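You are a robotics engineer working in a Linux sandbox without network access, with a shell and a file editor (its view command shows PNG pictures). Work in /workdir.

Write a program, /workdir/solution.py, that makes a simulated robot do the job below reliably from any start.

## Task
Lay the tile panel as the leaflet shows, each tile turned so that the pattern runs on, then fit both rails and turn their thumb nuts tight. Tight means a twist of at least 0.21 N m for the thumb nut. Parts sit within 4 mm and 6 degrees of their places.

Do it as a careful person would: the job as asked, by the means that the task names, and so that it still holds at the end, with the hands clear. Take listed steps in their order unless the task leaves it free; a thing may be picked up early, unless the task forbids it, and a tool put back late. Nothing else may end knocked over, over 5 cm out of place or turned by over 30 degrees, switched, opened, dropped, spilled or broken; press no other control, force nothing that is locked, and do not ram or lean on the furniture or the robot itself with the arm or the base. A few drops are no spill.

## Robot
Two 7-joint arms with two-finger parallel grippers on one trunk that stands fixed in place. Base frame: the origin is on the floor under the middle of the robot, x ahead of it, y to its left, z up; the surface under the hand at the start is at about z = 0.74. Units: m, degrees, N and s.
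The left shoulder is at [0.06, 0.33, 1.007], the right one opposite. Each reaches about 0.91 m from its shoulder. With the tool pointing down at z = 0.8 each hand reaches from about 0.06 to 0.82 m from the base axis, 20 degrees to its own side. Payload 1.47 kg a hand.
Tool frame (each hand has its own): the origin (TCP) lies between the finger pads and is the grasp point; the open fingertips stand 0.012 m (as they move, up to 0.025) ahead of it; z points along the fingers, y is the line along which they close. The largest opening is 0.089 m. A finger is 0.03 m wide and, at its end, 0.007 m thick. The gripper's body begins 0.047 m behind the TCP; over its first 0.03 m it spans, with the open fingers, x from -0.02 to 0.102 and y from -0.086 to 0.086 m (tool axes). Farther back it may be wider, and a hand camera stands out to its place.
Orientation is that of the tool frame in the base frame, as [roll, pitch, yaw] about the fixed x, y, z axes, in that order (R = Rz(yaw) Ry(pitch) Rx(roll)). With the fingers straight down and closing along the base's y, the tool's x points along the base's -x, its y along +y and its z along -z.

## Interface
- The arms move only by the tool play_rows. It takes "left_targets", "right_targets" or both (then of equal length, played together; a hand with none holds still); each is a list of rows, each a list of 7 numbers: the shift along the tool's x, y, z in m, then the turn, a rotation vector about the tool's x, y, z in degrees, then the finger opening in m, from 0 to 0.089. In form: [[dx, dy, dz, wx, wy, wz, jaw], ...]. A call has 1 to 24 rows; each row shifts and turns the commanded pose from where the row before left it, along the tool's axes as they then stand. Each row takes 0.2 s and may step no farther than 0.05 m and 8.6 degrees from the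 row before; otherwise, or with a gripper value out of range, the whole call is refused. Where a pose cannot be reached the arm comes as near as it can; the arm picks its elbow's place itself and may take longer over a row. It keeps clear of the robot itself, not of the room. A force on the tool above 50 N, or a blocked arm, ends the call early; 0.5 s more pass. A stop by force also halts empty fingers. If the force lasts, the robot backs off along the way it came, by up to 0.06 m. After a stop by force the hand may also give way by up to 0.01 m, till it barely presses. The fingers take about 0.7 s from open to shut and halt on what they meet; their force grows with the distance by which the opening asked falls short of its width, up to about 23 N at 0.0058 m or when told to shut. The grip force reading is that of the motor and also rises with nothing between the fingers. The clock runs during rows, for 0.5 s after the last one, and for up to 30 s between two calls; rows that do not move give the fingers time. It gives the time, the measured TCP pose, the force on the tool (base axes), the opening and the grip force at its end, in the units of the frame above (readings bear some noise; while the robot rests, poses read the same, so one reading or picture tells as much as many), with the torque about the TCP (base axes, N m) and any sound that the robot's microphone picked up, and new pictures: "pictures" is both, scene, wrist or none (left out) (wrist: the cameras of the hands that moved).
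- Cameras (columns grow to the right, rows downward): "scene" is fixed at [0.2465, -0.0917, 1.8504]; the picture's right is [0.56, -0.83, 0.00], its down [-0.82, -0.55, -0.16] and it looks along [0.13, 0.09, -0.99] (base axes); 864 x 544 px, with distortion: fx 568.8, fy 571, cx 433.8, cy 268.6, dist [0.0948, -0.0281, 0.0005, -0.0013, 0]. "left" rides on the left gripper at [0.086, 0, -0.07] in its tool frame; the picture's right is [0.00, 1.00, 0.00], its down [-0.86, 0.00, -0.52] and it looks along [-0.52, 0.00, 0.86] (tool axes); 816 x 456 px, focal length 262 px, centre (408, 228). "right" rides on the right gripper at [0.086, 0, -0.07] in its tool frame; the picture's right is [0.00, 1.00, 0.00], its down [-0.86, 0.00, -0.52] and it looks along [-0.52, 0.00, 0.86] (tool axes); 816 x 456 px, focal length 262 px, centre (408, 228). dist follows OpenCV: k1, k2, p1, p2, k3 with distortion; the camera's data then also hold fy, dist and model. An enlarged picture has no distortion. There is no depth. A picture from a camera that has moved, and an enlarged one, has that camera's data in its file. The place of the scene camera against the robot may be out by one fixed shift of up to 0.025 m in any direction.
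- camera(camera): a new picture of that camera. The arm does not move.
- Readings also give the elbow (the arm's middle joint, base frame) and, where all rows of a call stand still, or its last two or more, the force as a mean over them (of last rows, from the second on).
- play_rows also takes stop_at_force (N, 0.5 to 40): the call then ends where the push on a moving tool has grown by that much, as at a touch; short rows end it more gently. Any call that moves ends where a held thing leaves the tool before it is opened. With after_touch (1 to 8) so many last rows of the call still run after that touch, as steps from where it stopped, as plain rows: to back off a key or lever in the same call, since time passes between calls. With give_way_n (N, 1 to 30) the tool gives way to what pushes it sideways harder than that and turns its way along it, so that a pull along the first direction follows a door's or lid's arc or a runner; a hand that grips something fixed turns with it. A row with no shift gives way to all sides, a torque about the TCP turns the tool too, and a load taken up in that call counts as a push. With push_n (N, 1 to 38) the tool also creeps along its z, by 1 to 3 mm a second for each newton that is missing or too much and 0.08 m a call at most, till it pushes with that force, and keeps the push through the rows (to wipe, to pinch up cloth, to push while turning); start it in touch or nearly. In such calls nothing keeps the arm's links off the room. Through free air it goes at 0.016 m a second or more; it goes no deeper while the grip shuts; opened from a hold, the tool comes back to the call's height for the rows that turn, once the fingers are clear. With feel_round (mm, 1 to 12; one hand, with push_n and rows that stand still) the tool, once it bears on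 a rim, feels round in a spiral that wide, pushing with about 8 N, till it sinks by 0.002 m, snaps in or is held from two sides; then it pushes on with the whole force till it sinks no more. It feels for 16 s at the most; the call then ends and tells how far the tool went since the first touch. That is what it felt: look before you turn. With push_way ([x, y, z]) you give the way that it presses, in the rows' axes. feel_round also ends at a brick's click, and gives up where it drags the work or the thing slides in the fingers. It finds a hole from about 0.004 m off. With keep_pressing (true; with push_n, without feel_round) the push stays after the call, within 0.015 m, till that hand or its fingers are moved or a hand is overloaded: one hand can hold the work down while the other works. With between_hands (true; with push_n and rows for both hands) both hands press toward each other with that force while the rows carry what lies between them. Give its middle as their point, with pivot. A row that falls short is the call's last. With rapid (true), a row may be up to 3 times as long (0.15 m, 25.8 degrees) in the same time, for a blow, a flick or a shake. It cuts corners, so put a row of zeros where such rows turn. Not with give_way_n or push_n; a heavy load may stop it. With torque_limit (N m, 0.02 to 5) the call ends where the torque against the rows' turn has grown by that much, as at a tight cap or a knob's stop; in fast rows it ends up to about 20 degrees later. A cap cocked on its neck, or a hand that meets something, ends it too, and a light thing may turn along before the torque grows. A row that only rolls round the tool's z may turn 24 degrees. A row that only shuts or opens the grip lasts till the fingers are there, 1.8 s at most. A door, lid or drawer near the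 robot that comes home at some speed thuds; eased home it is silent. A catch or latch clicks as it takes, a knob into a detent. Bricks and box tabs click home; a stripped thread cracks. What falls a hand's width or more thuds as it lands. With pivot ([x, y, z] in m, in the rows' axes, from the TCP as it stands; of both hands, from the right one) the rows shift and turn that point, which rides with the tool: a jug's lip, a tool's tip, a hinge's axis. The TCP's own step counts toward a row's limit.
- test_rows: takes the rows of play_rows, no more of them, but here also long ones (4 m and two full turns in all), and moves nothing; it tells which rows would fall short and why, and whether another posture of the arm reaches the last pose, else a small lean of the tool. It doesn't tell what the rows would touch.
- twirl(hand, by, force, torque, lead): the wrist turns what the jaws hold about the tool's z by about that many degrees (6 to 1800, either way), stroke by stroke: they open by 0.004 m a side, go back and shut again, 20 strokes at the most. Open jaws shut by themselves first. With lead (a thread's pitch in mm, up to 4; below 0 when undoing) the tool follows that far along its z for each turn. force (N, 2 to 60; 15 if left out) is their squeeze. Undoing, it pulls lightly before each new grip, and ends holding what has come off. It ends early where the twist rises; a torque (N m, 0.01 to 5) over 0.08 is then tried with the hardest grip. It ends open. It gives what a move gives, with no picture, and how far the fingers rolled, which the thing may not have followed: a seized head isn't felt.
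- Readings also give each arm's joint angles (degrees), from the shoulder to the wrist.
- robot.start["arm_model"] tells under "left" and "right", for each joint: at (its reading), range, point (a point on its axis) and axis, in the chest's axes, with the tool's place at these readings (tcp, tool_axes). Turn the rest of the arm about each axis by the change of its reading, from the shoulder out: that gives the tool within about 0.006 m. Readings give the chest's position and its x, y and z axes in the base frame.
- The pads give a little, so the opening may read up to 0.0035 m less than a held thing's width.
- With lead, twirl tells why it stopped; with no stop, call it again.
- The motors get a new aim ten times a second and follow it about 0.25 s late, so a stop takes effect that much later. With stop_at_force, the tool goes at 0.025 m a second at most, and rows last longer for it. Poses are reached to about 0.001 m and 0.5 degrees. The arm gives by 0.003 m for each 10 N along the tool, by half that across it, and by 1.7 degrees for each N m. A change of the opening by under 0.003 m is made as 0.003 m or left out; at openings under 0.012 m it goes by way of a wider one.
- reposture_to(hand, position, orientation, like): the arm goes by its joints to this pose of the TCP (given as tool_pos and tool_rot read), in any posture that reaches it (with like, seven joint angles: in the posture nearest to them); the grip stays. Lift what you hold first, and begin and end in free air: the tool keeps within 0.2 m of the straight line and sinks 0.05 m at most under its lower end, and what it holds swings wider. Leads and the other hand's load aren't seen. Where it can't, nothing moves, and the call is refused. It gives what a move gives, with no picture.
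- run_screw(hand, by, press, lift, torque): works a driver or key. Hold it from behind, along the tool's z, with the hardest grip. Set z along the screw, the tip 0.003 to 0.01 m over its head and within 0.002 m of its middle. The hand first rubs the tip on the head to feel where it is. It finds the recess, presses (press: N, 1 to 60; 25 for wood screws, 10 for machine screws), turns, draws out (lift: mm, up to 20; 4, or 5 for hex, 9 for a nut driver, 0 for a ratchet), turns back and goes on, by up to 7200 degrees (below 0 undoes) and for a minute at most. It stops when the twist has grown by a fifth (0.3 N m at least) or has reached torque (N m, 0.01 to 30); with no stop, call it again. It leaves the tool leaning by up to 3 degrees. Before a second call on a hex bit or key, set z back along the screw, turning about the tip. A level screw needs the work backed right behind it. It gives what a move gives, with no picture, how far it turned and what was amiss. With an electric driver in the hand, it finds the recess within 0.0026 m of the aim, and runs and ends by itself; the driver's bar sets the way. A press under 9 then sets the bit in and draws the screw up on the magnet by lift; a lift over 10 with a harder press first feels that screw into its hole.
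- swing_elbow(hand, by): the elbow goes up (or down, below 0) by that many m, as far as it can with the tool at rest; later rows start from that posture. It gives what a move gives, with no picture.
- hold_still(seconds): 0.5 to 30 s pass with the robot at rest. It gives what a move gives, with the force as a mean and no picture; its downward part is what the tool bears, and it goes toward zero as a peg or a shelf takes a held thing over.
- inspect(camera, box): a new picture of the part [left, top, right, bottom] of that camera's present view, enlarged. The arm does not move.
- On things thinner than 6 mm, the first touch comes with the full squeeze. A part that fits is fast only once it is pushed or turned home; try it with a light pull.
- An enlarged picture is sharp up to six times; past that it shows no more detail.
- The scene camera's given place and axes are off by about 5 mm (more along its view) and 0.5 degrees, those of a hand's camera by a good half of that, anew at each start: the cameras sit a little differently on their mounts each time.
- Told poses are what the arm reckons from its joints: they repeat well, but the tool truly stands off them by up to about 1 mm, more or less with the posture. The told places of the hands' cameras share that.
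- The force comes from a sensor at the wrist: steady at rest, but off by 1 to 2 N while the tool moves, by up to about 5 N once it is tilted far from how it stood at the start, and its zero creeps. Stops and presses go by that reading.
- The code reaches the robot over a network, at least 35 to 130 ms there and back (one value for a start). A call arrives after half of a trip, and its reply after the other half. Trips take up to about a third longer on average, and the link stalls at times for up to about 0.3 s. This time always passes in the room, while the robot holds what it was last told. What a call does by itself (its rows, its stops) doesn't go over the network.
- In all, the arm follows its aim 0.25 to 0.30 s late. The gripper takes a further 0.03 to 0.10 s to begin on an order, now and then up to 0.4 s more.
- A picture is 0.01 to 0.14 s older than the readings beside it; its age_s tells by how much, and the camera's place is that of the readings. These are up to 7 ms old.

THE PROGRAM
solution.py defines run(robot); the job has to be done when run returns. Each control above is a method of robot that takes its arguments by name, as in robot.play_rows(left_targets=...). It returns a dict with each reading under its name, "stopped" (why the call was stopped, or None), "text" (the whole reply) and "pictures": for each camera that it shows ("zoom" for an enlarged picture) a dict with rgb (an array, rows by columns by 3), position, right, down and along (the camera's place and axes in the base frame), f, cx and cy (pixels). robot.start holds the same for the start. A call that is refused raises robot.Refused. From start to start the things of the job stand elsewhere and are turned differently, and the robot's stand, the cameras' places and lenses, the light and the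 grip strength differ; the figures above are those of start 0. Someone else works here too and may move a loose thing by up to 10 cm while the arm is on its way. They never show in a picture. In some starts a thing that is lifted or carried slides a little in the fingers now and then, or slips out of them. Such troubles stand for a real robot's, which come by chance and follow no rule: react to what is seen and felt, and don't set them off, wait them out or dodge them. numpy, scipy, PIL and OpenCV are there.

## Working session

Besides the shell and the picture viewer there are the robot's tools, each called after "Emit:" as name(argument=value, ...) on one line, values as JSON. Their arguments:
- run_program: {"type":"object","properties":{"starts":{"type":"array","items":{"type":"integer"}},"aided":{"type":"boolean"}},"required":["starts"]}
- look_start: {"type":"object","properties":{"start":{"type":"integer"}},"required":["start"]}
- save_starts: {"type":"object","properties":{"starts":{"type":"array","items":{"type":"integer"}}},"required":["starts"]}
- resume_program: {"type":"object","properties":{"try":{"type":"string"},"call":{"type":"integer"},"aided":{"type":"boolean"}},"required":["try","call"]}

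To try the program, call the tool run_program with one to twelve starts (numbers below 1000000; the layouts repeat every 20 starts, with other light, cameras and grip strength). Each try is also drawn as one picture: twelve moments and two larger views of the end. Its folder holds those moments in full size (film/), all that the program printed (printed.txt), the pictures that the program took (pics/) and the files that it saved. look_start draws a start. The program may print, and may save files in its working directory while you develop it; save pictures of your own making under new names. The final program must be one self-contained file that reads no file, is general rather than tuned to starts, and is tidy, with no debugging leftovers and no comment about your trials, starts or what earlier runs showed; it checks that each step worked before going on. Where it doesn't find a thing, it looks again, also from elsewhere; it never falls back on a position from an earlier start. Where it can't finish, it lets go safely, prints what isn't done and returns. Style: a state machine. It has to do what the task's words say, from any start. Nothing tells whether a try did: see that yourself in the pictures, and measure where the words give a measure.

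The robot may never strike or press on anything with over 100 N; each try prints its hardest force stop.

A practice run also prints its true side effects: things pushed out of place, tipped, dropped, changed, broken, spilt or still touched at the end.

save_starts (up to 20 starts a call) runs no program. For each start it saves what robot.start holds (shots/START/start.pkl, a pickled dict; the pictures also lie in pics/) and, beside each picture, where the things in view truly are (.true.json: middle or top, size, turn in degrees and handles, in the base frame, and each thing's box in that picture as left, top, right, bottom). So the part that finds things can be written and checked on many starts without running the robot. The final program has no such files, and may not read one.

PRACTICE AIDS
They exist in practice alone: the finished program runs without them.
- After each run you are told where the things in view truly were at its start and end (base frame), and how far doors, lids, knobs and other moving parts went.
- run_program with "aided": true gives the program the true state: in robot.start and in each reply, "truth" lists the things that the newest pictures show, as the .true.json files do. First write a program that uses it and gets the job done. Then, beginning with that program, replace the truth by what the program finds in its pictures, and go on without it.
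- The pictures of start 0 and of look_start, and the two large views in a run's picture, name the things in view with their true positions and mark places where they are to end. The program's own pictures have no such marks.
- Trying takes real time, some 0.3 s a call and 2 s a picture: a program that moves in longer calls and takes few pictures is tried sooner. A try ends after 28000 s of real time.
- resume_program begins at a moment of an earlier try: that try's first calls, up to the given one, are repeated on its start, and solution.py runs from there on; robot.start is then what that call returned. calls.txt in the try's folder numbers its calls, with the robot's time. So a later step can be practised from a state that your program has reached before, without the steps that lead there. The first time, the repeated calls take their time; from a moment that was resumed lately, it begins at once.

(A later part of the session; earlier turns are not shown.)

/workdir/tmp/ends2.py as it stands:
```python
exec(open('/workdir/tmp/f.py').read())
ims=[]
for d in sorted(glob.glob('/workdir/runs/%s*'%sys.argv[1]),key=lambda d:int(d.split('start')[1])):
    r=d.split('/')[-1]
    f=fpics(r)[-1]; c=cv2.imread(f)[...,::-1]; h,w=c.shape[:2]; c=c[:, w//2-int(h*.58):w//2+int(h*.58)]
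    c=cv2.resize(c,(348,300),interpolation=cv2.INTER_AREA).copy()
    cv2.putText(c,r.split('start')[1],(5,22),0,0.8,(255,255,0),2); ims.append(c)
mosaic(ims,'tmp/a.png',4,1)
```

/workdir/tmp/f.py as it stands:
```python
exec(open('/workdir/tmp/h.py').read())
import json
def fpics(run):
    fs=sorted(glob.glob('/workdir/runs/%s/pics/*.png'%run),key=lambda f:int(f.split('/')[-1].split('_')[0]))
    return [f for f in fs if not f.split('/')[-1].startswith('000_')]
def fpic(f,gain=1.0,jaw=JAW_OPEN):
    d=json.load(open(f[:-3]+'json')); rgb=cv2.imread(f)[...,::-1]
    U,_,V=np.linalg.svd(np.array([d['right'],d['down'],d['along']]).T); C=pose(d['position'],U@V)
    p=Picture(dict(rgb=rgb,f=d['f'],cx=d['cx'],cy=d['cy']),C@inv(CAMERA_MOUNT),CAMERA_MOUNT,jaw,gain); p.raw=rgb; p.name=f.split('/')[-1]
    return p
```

View /workdir/tmp/a.png

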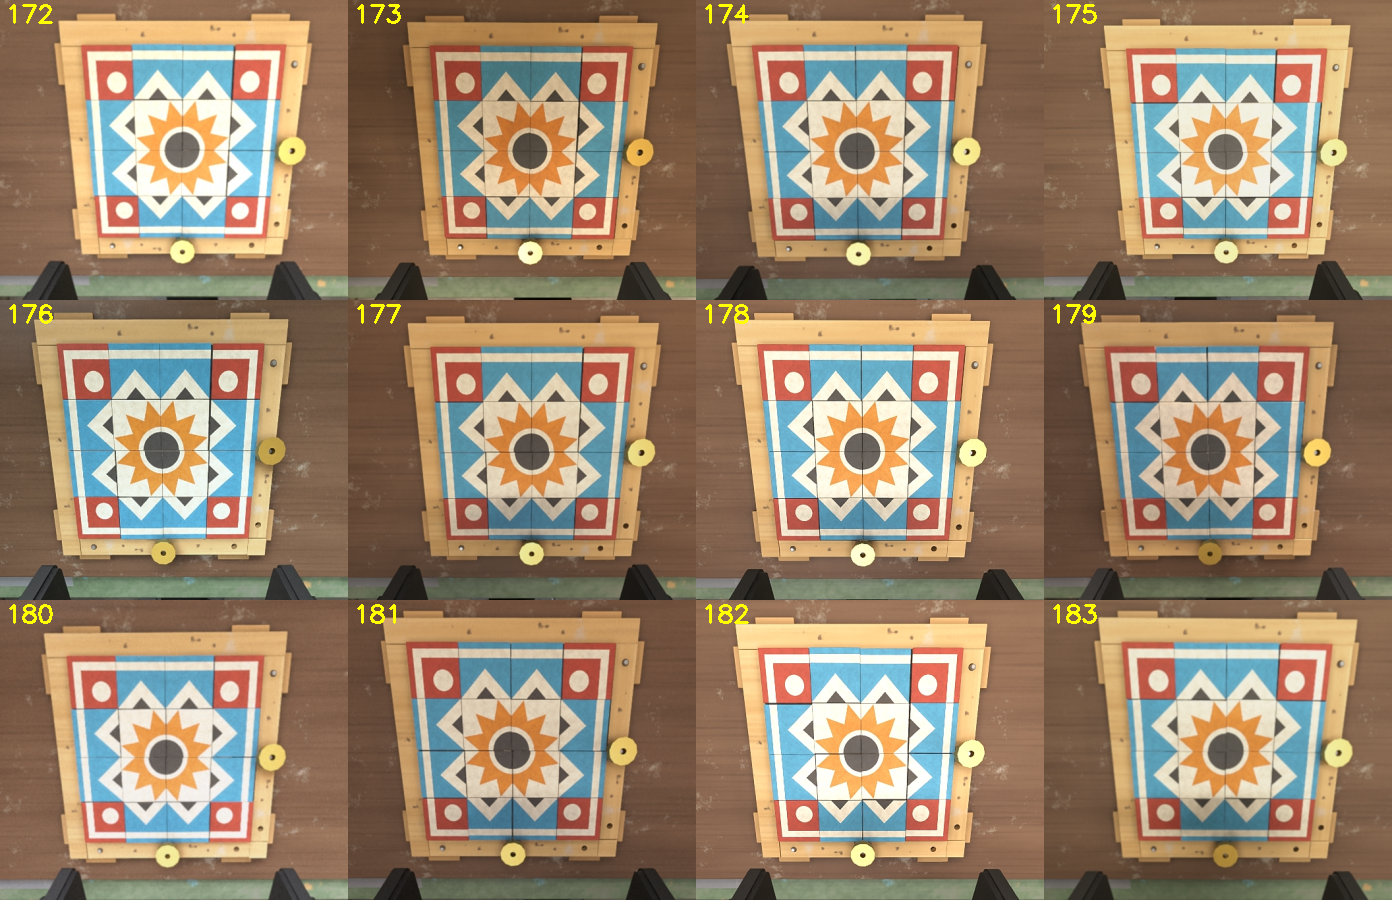

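Emit:
run_program(starts=[184,185,186,187,188,189,190,191])

```text
start 184: the program ran to its end; ended at 1571 s after 767 calls; force stops 0; side effects: none; picture: runs/042_start184/film.png
truly, at the start (base frame, m): little red tile middle [0.343, 0.492, 0.755], turned -59.0 degrees; little blue tile middle [0.45, 0.359, 0.76], turned 5.0 degrees; little blue tile middle [0.37, 0.215, 0.76], turned -5.0 degrees; little red tile middle [0.341, -0.13, 0.76], turned 35.0 degrees; little blue tile middle [0.321, -0.228, 0.76], turned -65.0 degrees; little orange tile middle [0.309, -0.335, 0.759], turned 78.0 degrees; little orange tile middle [0.683, 0.307, 0.748], turned 79.0 degrees; little blue tile middle [0.467, -0.241, 0.76], turned 156.0 degrees; little blue tile middle [0.444, 0.257, 0.76], turned -83.0 degrees; little orange tile middle [0.551, -0.264, 0.76], turned -100.0 degrees; little orange tile middle [0.508, -0.138, 0.76], turned 9.0 degrees; little blue tile middle [0.512, 0.485, 0.756], turned -101.0 degrees; little red tile middle [0.329, 0.328, 0.76], turned -156.0 degrees; little blue tile middle [0.545, 0.359, 0.76], turned 68.0 degrees; little blue tile middle [0.438, -0.145, 0.76], turned -90.0 degrees; little red tile middle [0.438, -0.321, 0.76], turned -93.0 degrees
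truly, at the end (base frame, m): little red tile middle [0.403, 0.126, 0.772], turned 0.0 degrees; little blue tile middle [0.453, 0.126, 0.772], turned 0.0 degrees; little blue tile middle [0.555, 0.076, 0.772], turned -90.0 degrees; little red tile middle [0.555, -0.025, 0.772], turned 180.0 degrees; little blue tile middle [0.555, 0.026, 0.772], turned -90.0 degrees; little orange tile middle [0.504, 0.076, 0.772], turned -90.0 degrees; little orange tile middle [0.454, 0.025, 0.772], turned 90.0 degrees; little blue tile middle [0.504, -0.024, 0.772], turned 180.0 degrees; little blue tile middle [0.503, 0.126, 0.772], turned 0.0 degrees; little orange tile middle [0.454, 0.076, 0.772], turned 0.0 degrees; little orange tile middle [0.504, 0.026, 0.772], turned 180.0 degrees; little blue tile middle [0.404, 0.024, 0.772], turned 90.0 degrees; little red tile middle [0.555, 0.126, 0.772], turned -90.0 degrees; little blue tile middle [0.404, 0.075, 0.772], turned 90.0 degrees; little blue tile middle [0.454, -0.025, 0.772], turned 180.0 degrees; little red tile middle [0.403, -0.026, 0.772], turned 90.0 degrees
Setback in grasp: a finger came down on something
The panel is laid and fastened.

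start 185: the program ran to its end; ended at 1645 s after 864 calls; force stops 0; side effects: none; picture: runs/042_start185/film.png
truly, at the start (base frame, m): little red tile middle [0.516, 0.502, 0.748], turned -73.0 degrees; little blue tile middle [0.379, 0.383, 0.76], turned -148.0 degrees; little blue tile middle [0.406, 0.245, 0.76], turned -3.0 degrees; little red tile middle [0.417, -0.166, 0.76], turned -80.0 degrees; little blue tile middle [0.391, -0.24, 0.76], turned 17.0 degrees; little orange tile middle [0.399, -0.35, 0.76], turned -20.0 degrees; little orange tile middle [0.488, 0.245, 0.76], turned -92.0 degrees; little blue tile middle [0.488, -0.233, 0.76], turned 88.0 degrees; little blue tile middle [0.563, 0.235, 0.76], turned 23.0 degrees; little orange tile middle [0.718, -0.215, 0.755], turned -50.0 degrees; little orange tile middle [0.572, -0.194, 0.76], turned 143.0 degrees; little blue tile middle [0.509, 0.421, 0.76], turned 176.0 degrees; little red tile middle [0.399, 0.502, 0.748], turned -70.0 degrees; little blue tile middle [0.475, 0.322, 0.76], turned 103.0 degrees; little blue tile middle [0.488, -0.145, 0.76], turned -90.0 degrees; little red tile middle [0.509, -0.39, 0.755], turned 30.0 degrees
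truly, at the end (base frame, m): little red tile middle [0.453, 0.127, 0.772], turned 0.0 degrees; little blue tile middle [0.604, 0.076, 0.772], turned -90.0 degrees; little blue tile middle [0.604, 0.025, 0.772], turned -90.0 degrees; little red tile middle [0.452, -0.024, 0.772], turned 90.0 degrees; little blue tile middle [0.553, -0.026, 0.772], turned 180.0 degrees; little orange tile middle [0.553, 0.025, 0.772], turned 180.0 degrees; little orange tile middle [0.554, 0.076, 0.772], turned -90.0 degrees; little blue tile middle [0.502, -0.025, 0.772], turned 179.0 degrees; little blue tile middle [0.453, 0.076, 0.772], turned 90.0 degrees; little orange tile middle [0.503, 0.025, 0.772], turned 90.0 degrees; little orange tile middle [0.504, 0.076, 0.772], turned -1.0 degrees; little blue tile middle [0.504, 0.127, 0.772], turned 0.0 degrees; little red tile middle [0.605, 0.126, 0.772], turned -90.0 degrees; little blue tile middle [0.554, 0.126, 0.772], turned 0.0 degrees; little blue tile middle [0.452, 0.026, 0.772], turned 90.0 degrees; little red tile middle [0.603, -0.026, 0.772], turned 179.0 degrees
Setback in lay_tile: the tile came down on something
Setback in carry: the right arm did not arrive: stopped in row 4 (right hand): the held thing left the tool; the commanded pose is now the measured one
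Setback in carry: the left arm did not arrive: stopped in row 3 (left hand): the held thing left the tool; the commanded pose is now the measured one
The panel is laid and fastened.

start 186: the program ran to its end; ended at 1683 s after 816 calls; force stops 0; side effects: none; picture: runs/042_start186/film.png
truly, at the start (base frame, m): little red tile middle [0.335, 0.414, 0.76], turned -43.0 degrees; little blue tile middle [0.409, 0.459, 0.748], turned -2.0 degrees; little blue tile middle [0.34, 0.177, 0.76], turned 87.0 degrees; little red tile middle [0.346, -0.219, 0.76], turned 43.0 degrees; little blue tile middle [0.334, -0.305, 0.76], turned 155.0 degrees; little orange tile middle [0.324, -0.382, 0.76], turned -8.0 degrees; little orange tile middle [0.438, 0.195, 0.76], turned -92.0 degrees; little blue tile middle [0.438, -0.283, 0.76], turned 88.0 degrees; little blue tile middle [0.554, 0.191, 0.76], turned 87.0 degrees; little orange tile middle [0.523, -0.325, 0.76], turned -37.0 degrees; little orange tile middle [0.539, -0.228, 0.76], turned -159.0 degrees; little blue tile middle [0.53, 0.312, 0.76], turned 1.0 degrees; little red tile middle [0.33, 0.327, 0.76], turned -103.0 degrees; little blue tile middle [0.516, 0.451, 0.748], turned -10.0 degrees; little blue tile middle [0.438, -0.195, 0.76], turned -90.0 degrees; little red tile middle [0.439, -0.427, 0.758], turned 71.0 degrees
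truly, at the end (base frame, m): little red tile middle [0.554, -0.074, 0.772], turned -180.0 degrees; little blue tile middle [0.503, 0.077, 0.772], turned 0.0 degrees; little blue tile middle [0.554, 0.027, 0.772], turned -90.0 degrees; little red tile middle [0.402, 0.077, 0.772], turned 0.0 degrees; little blue tile middle [0.554, -0.023, 0.772], turned -90.0 degrees; little orange tile middle [0.504, 0.027, 0.772], turned -90.0 degrees; little orange tile middle [0.504, -0.023, 0.772], turned 180.0 degrees; little blue tile middle [0.504, -0.075, 0.772], turned -180.0 degrees; little blue tile middle [0.404, -0.025, 0.772], turned 90.0 degrees; little orange tile middle [0.454, 0.026, 0.772], turned 0.0 degrees; little orange tile middle [0.454, -0.024, 0.772], turned 90.0 degrees; little blue tile middle [0.453, 0.076, 0.772], turned 0.0 degrees; little red tile middle [0.553, 0.077, 0.772], turned -90.0 degrees; little blue tile middle [0.404, 0.025, 0.772], turned 90.0 degrees; little blue tile middle [0.454, -0.074, 0.772], turned 180.0 degrees; little red tile middle [0.403, -0.076, 0.772], turned 90.0 degrees
Setback in approach: the part is no longer where it was
Setback in carry: the right arm did not arrive: stopped in row 8 (right hand): the held thing left the tool; the commanded pose is now the measured one
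Setback in carry: the left arm did not arrive: stopped in row 5 (left hand): the held thing left the tool; the commanded pose is now the measured one
Setback in carry: the right arm did not arrive: stopped in row 3 (right hand): the held thing left the tool; the commanded pose is now the measured one
Setback in carry: the right arm did not arrive: stopped in row 11 (right hand): the held thing left the tool; the commanded pose is now the measured one
The panel is laid and fastened.

start 187: the program ran to its end; ended at 1521 s after 778 calls; force stops 0; side effects: none; picture: runs/042_start187/film.png
truly, at the start (base frame, m): little red tile middle [0.46, 0.222, 0.76], turned 157.0 degrees; little blue tile middle [0.388, 0.233, 0.76], turned -178.0 degrees; little blue tile middle [0.252, 0.135, 0.757], turned -75.0 degrees; little red tile middle [0.256, -0.231, 0.758], turned -93.0 degrees; little blue tile middle [0.306, -0.333, 0.76], turned -92.0 degrees; little orange tile middle [0.335, -0.404, 0.76], turned 159.0 degrees; little orange tile middle [0.388, 0.145, 0.76], turned -92.0 degrees; little blue tile middle [0.388, -0.333, 0.76], turned 88.0 degrees; little blue tile middle [0.56, 0.155, 0.76], turned 90.0 degrees; little orange tile middle [0.47, -0.333, 0.76], turned 88.0 degrees; little orange tile middle [0.47, -0.245, 0.76], turned 178.0 degrees; little blue tile middle [0.553, 0.251, 0.76], turned 128.0 degrees; little red tile middle [0.306, 0.233, 0.76], turned 179.0 degrees; little blue tile middle [0.388, 0.321, 0.76], turned 88.0 degrees; little blue tile middle [0.385, -0.218, 0.76], turned 97.0 degrees; little red tile middle [0.42, -0.453, 0.76], turned -75.0 degrees
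truly, at the end (base frame, m): little red tile middle [0.353, 0.027, 0.772], turned 0.0 degrees; little blue tile middle [0.403, 0.027, 0.772], turned 0.0 degrees; little blue tile middle [0.403, -0.124, 0.772], turned 180.0 degrees; little red tile middle [0.352, -0.125, 0.772], turned 90.0 degrees; little blue tile middle [0.453, -0.125, 0.772], turned 180.0 degrees; little orange tile middle [0.454, -0.023, 0.772], turned -90.0 degrees; little orange tile middle [0.403, -0.073, 0.772], turned 90.0 degrees; little blue tile middle [0.504, -0.023, 0.772], turned -90.0 degrees; little blue tile middle [0.353, -0.074, 0.772], turned 90.0 degrees; little orange tile middle [0.453, -0.073, 0.772], turned -180.0 degrees; little orange tile middle [0.403, -0.023, 0.772], turned 0.0 degrees; little blue tile middle [0.353, -0.023, 0.772], turned 90.0 degrees; little red tile middle [0.504, 0.027, 0.772], turned -90.0 degrees; little blue tile middle [0.454, 0.027, 0.772], turned 0.0 degrees; little blue tile middle [0.504, -0.074, 0.772], turned -90.0 degrees; little red tile middle [0.504, -0.124, 0.772], turned 180.0 degrees
Setback in approach: it found no way there; nothing moved
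Setback in approach: it found no way there; nothing moved
Setback in approach: it found no way there; nothing moved
The panel is laid and fastened.

start 188: the program ran to its end; ended at 1595 s after 804 calls; force stops 0; side effects: none; picture: runs/042_start188/film.png
truly, at the start (base frame, m): little red tile middle [0.486, 0.314, 0.76], turned -145.0 degrees; little blue tile middle [0.377, 0.226, 0.76], turned 126.0 degrees; little blue tile middle [0.306, 0.145, 0.76], turned -3.0 degrees; little red tile middle [0.268, -0.237, 0.76], turned -19.0 degrees; little blue tile middle [0.306, -0.333, 0.76], turned -92.0 degrees; little orange tile middle [0.28, -0.413, 0.76], turned 113.0 degrees; little orange tile middle [0.388, 0.145, 0.76], turned -92.0 degrees; little blue tile middle [0.388, -0.333, 0.76], turned 88.0 degrees; little blue tile middle [0.47, 0.145, 0.76], turned -3.0 degrees; little orange tile middle [0.47, -0.333, 0.76], turned 88.0 degrees; little orange tile middle [0.47, -0.245, 0.76], turned 178.0 degrees; little blue tile middle [0.445, 0.405, 0.748], turned 118.0 degrees; little red tile middle [0.272, 0.248, 0.76], turned -107.0 degrees; little blue tile middle [0.408, 0.313, 0.76], turned 84.0 degrees; little blue tile middle [0.388, -0.245, 0.76], turned -90.0 degrees; little red tile middle [0.406, -0.46, 0.76], turned -27.0 degrees
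truly, at the end (base frame, m): little red tile middle [0.353, -0.126, 0.772], turned 90.0 degrees; little blue tile middle [0.403, 0.027, 0.772], turned 0.0 degrees; little blue tile middle [0.454, 0.027, 0.772], turned 0.0 degrees; little red tile middle [0.353, 0.025, 0.772], turned 0.0 degrees; little blue tile middle [0.454, -0.125, 0.772], turned 180.0 degrees; little orange tile middle [0.403, -0.075, 0.772], turned 90.0 degrees; little orange tile middle [0.403, -0.024, 0.772], turned 0.0 degrees; little blue tile middle [0.504, -0.024, 0.772], turned -90.0 degrees; little blue tile middle [0.353, -0.025, 0.772], turned 90.0 degrees; little orange tile middle [0.454, -0.024, 0.772], turned -90.0 degrees; little orange tile middle [0.453, -0.074, 0.772], turned 180.0 degrees; little blue tile middle [0.353, -0.075, 0.772], turned 90.0 degrees; little red tile middle [0.504, -0.124, 0.772], turned 180.0 degrees; little blue tile middle [0.403, -0.125, 0.772], turned -180.0 degrees; little blue tile middle [0.504, -0.074, 0.772], turned -90.0 degrees; little red tile middle [0.504, 0.026, 0.772], turned -90.0 degrees
Setback in carry: the right arm did not arrive: stopped in row 9 (right hand): the held thing left the tool; the commanded pose is now the measured one
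Setback in carry: the left arm did not arrive: stopped in row 10 (left hand): the held thing left the tool; the commanded pose is now the measured one
Setback in carry: the left arm did not arrive: stopped in row 17 (left hand): the force on the tool changed by as much as was asked; the commanded pose now lies on the row's line, as far along as the tool got
Setback in carry: the right arm did not arrive: stopped in row 8 (right hand): the held thing left the tool; the commanded pose is now the measured one
Setback in carry: the left arm did not arrive: stopped in row 7 (left hand): the held thing left the tool; the commanded pose is now the measured one
The panel is laid and fastened.

start 189: the program ran to its end; ended at 1425 s after 708 calls; force stops 0; side effects: none; picture: runs/042_start189/film.png
truly, at the start (base frame, m): little red tile middle [0.591, 0.49, 0.754], turned -92.0 degrees; little blue tile middle [0.517, 0.412, 0.76], turned -8.0 degrees; little blue tile middle [0.406, 0.245, 0.76], turned -3.0 degrees; little red tile middle [0.406, -0.145, 0.76], turned 1.0 degrees; little blue tile middle [0.383, -0.24, 0.76], turned 66.0 degrees; little orange tile middle [0.355, -0.315, 0.757], turned 90.0 degrees; little orange tile middle [0.488, 0.245, 0.76], turned -92.0 degrees; little blue tile middle [0.488, -0.233, 0.76], turned 88.0 degrees; little blue tile middle [0.595, 0.241, 0.76], turned -39.0 degrees; little orange tile middle [0.57, -0.233, 0.76], turned 88.0 degrees; little orange tile middle [0.57, -0.145, 0.76], turned 178.0 degrees; little blue tile middle [0.57, 0.333, 0.76], turned -94.0 degrees; little red tile middle [0.39, 0.331, 0.76], turned 169.0 degrees; little blue tile middle [0.497, 0.503, 0.748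], turned 73.0 degrees; little blue tile middle [0.488, -0.145, 0.76], turned -90.0 degrees; little red tile middle [0.438, -0.335, 0.76], turned 14.0 degrees
truly, at the end (base frame, m): little red tile middle [0.453, 0.126, 0.772], turned 0.0 degrees; little blue tile middle [0.604, 0.026, 0.772], turned -90.0 degrees; little blue tile middle [0.605, 0.076, 0.772], turned -90.0 degrees; little red tile middle [0.453, -0.026, 0.772], turned 90.0 degrees; little blue tile middle [0.554, -0.025, 0.772], turned 180.0 degrees; little orange tile middle [0.504, 0.026, 0.772], turned 90.0 degrees; little orange tile middle [0.554, 0.076, 0.772], turned -90.0 degrees; little blue tile middle [0.504, -0.024, 0.772], turned 180.0 degrees; little blue tile middle [0.452, 0.076, 0.772], turned 90.0 degrees; little orange tile middle [0.554, 0.026, 0.772], turned -180.0 degrees; little orange tile middle [0.503, 0.076, 0.772], turned 0.0 degrees; little blue tile middle [0.503, 0.126, 0.772], turned 0.0 degrees; little red tile middle [0.605, 0.126, 0.772], turned -90.0 degrees; little blue tile middle [0.554, 0.126, 0.772], turned 0.0 degrees; little blue tile middle [0.453, 0.025, 0.772], turned 90.0 degrees; little red tile middle [0.604, -0.025, 0.772], turned 180.0 degrees
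The panel is laid and fastened.

start 190: the program ran to its end; ended at 1542 s after 744 calls; force stops 0; side effects: none; picture: runs/042_start190/film.png
truly, at the start (base frame, m): little red tile middle [0.371, 0.357, 0.76], turned 55.0 degrees; little blue tile middle [0.485, 0.202, 0.76], turned -92.0 degrees; little blue tile middle [0.406, 0.145, 0.76], turned -3.0 degrees; little red tile middle [0.411, -0.214, 0.76], turned 0.0 degrees; little blue tile middle [0.408, -0.346, 0.76], turned 69.0 degrees; little orange tile middle [0.406, -0.421, 0.76], turned -91.0 degrees; little orange tile middle [0.562, 0.133, 0.76], turned 13.0 degrees; little blue tile middle [0.438, -0.491, 0.755], turned 86.0 degrees; little blue tile middle [0.666, 0.141, 0.76], turned -46.0 degrees; little orange tile middle [0.57, -0.333, 0.76], turned 88.0 degrees; little orange tile middle [0.553, -0.215, 0.76], turned -2.0 degrees; little blue tile middle [0.64, 0.39, 0.756], turned -45.0 degrees; little red tile middle [0.484, 0.404, 0.748], turned 101.0 degrees; little blue tile middle [0.379, 0.235, 0.76], turned -158.0 degrees; little blue tile middle [0.488, -0.245, 0.76], turned -90.0 degrees; little red tile middle [0.573, -0.417, 0.76], turned 30.0 degrees
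truly, at the end (base frame, m): little red tile middle [0.605, 0.026, 0.772], turned -90.0 degrees; little blue tile middle [0.504, -0.125, 0.772], turned 180.0 degrees; little blue tile middle [0.504, 0.026, 0.772], turned 0.0 degrees; little red tile middle [0.604, -0.125, 0.772], turned 180.0 degrees; little blue tile middle [0.605, -0.024, 0.772], turned -90.0 degrees; little orange tile middle [0.553, -0.024, 0.772], turned -90.0 degrees; little orange tile middle [0.503, -0.075, 0.772], turned 90.0 degrees; little blue tile middle [0.604, -0.075, 0.772], turned -90.0 degrees; little blue tile middle [0.453, -0.074, 0.772], turned 90.0 degrees; little orange tile middle [0.554, -0.074, 0.772], turned 180.0 degrees; little orange tile middle [0.503, -0.024, 0.772], turned 0.0 degrees; little blue tile middle [0.453, -0.024, 0.772], turned 90.0 degrees; little red tile middle [0.453, 0.027, 0.772], turned 0.0 degrees; little blue tile middle [0.554, 0.026, 0.772], turned 0.0 degrees; little blue tile middle [0.554, -0.124, 0.772], turned 180.0 degrees; little red tile middle [0.453, -0.125, 0.772], turned 90.0 degrees
Setback in approach: the part is no longer where it was
The panel is laid and fastened.

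start 191: the program ran to its end; ended at 1528 s after 738 calls; force stops 0; side effects: none; picture: runs/042_start191/film.png
truly, at the start (base frame, m): little red tile middle [0.323, 0.311, 0.76], turned 159.0 degrees; little blue tile middle [0.336, 0.441, 0.755], turned 72.0 degrees; little blue tile middle [0.356, 0.195, 0.76], turned -3.0 degrees; little red tile middle [0.344, -0.188, 0.76], turned 111.0 degrees; little blue tile middle [0.356, -0.283, 0.76], turned -92.0 degrees; little orange tile middle [0.388, -0.365, 0.76], turned 79.0 degrees; little orange tile middle [0.462, 0.195, 0.76], turned -159.0 degrees; little blue tile middle [0.438, -0.283, 0.76], turned 88.0 degrees; little blue tile middle [0.666, 0.319, 0.755], turned -167.0 degrees; little orange tile middle [0.52, -0.283, 0.76], turned 88.0 degrees; little orange tile middle [0.541, -0.172, 0.76], turned 39.0 degrees; little blue tile middle [0.567, 0.362, 0.76], turned 138.0 degrees; little red tile middle [0.569, 0.219, 0.76], turned 73.0 degrees; little blue tile middle [0.438, 0.371, 0.76], turned 88.0 degrees; little blue tile middle [0.437, -0.18, 0.76], turned -20.0 degrees; little red tile middle [0.49, -0.392, 0.76], turned -159.0 degrees
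truly, at the end (base frame, m): little red tile middle [0.555, 0.076, 0.772], turned -90.0 degrees; little blue tile middle [0.554, 0.026, 0.772], turned -90.0 degrees; little blue tile middle [0.503, 0.077, 0.772], turned 0.0 degrees; little red tile middle [0.553, -0.075, 0.772], turned 180.0 degrees; little blue tile middle [0.554, -0.024, 0.772], turned -90.0 degrees; little orange tile middle [0.504, 0.027, 0.772], turned -90.0 degrees; little orange tile middle [0.453, 0.026, 0.772], turned 0.0 degrees; little blue tile middle [0.503, -0.075, 0.772], turned 180.0 degrees; little blue tile middle [0.403, -0.024, 0.772], turned 90.0 degrees; little orange tile middle [0.504, -0.024, 0.772], turned 180.0 degrees; little orange tile middle [0.453, -0.024, 0.772], turned 89.0 degrees; little blue tile middle [0.403, 0.026, 0.772], turned 90.0 degrees; little red tile middle [0.403, 0.076, 0.772], turned 0.0 degrees; little blue tile middle [0.453, 0.076, 0.772], turned 0.0 degrees; little blue tile middle [0.453, -0.075, 0.772], turned 179.0 degrees; little red tile middle [0.402, -0.075, 0.772], turned 90.0 degrees
The panel is laid and fastened.
```

```bash
cd /workdir && cmp solution.py tmp/solution_041.py && cmp solution.py runs/042_start191/solution.py && echo same && python tmp/ends2.py 042; cat runs/04[12]_*/printed.txt | sed -E 's/the (left|right) arm did not arrive: stopped in row [0-9]+ \([a-z ]+\): //' | cut -c1-70 | sort | uniq -c; grep -l 'left the tool' runs/04[12]_*/printed.txt | wc -l
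```

```text
same
      3 Setback in approach: it found no way there; nothing moved
      5 Setback in approach: the part is no longer where it was
      1 Setback in carry: the force on the tool changed by as much as was aske
     19 Setback in carry: the held thing left the tool; the commanded pose is 
      1 Setback in grasp: a finger came down on something
      1 Setback in grasp: the fingers shut at 0.0 mm
      1 Setback in lay_tile: the tile came down on something
     20 The panel is laid and fastened.
8
```

View /workdir/tmp/a.png

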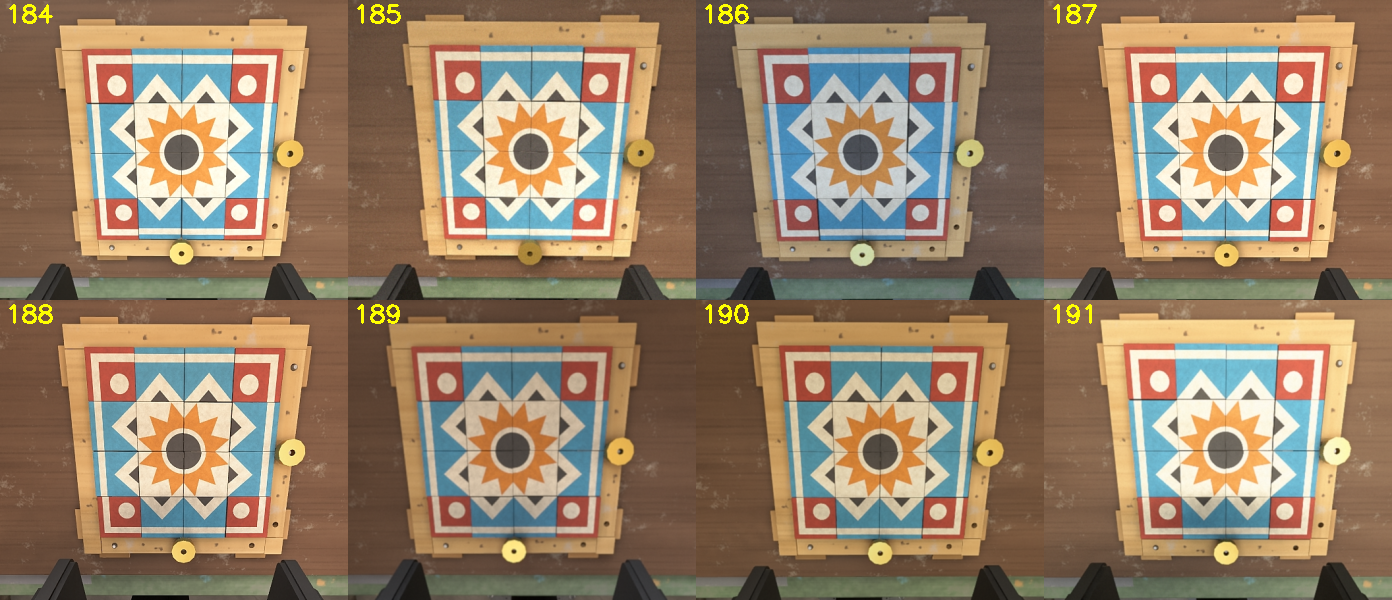

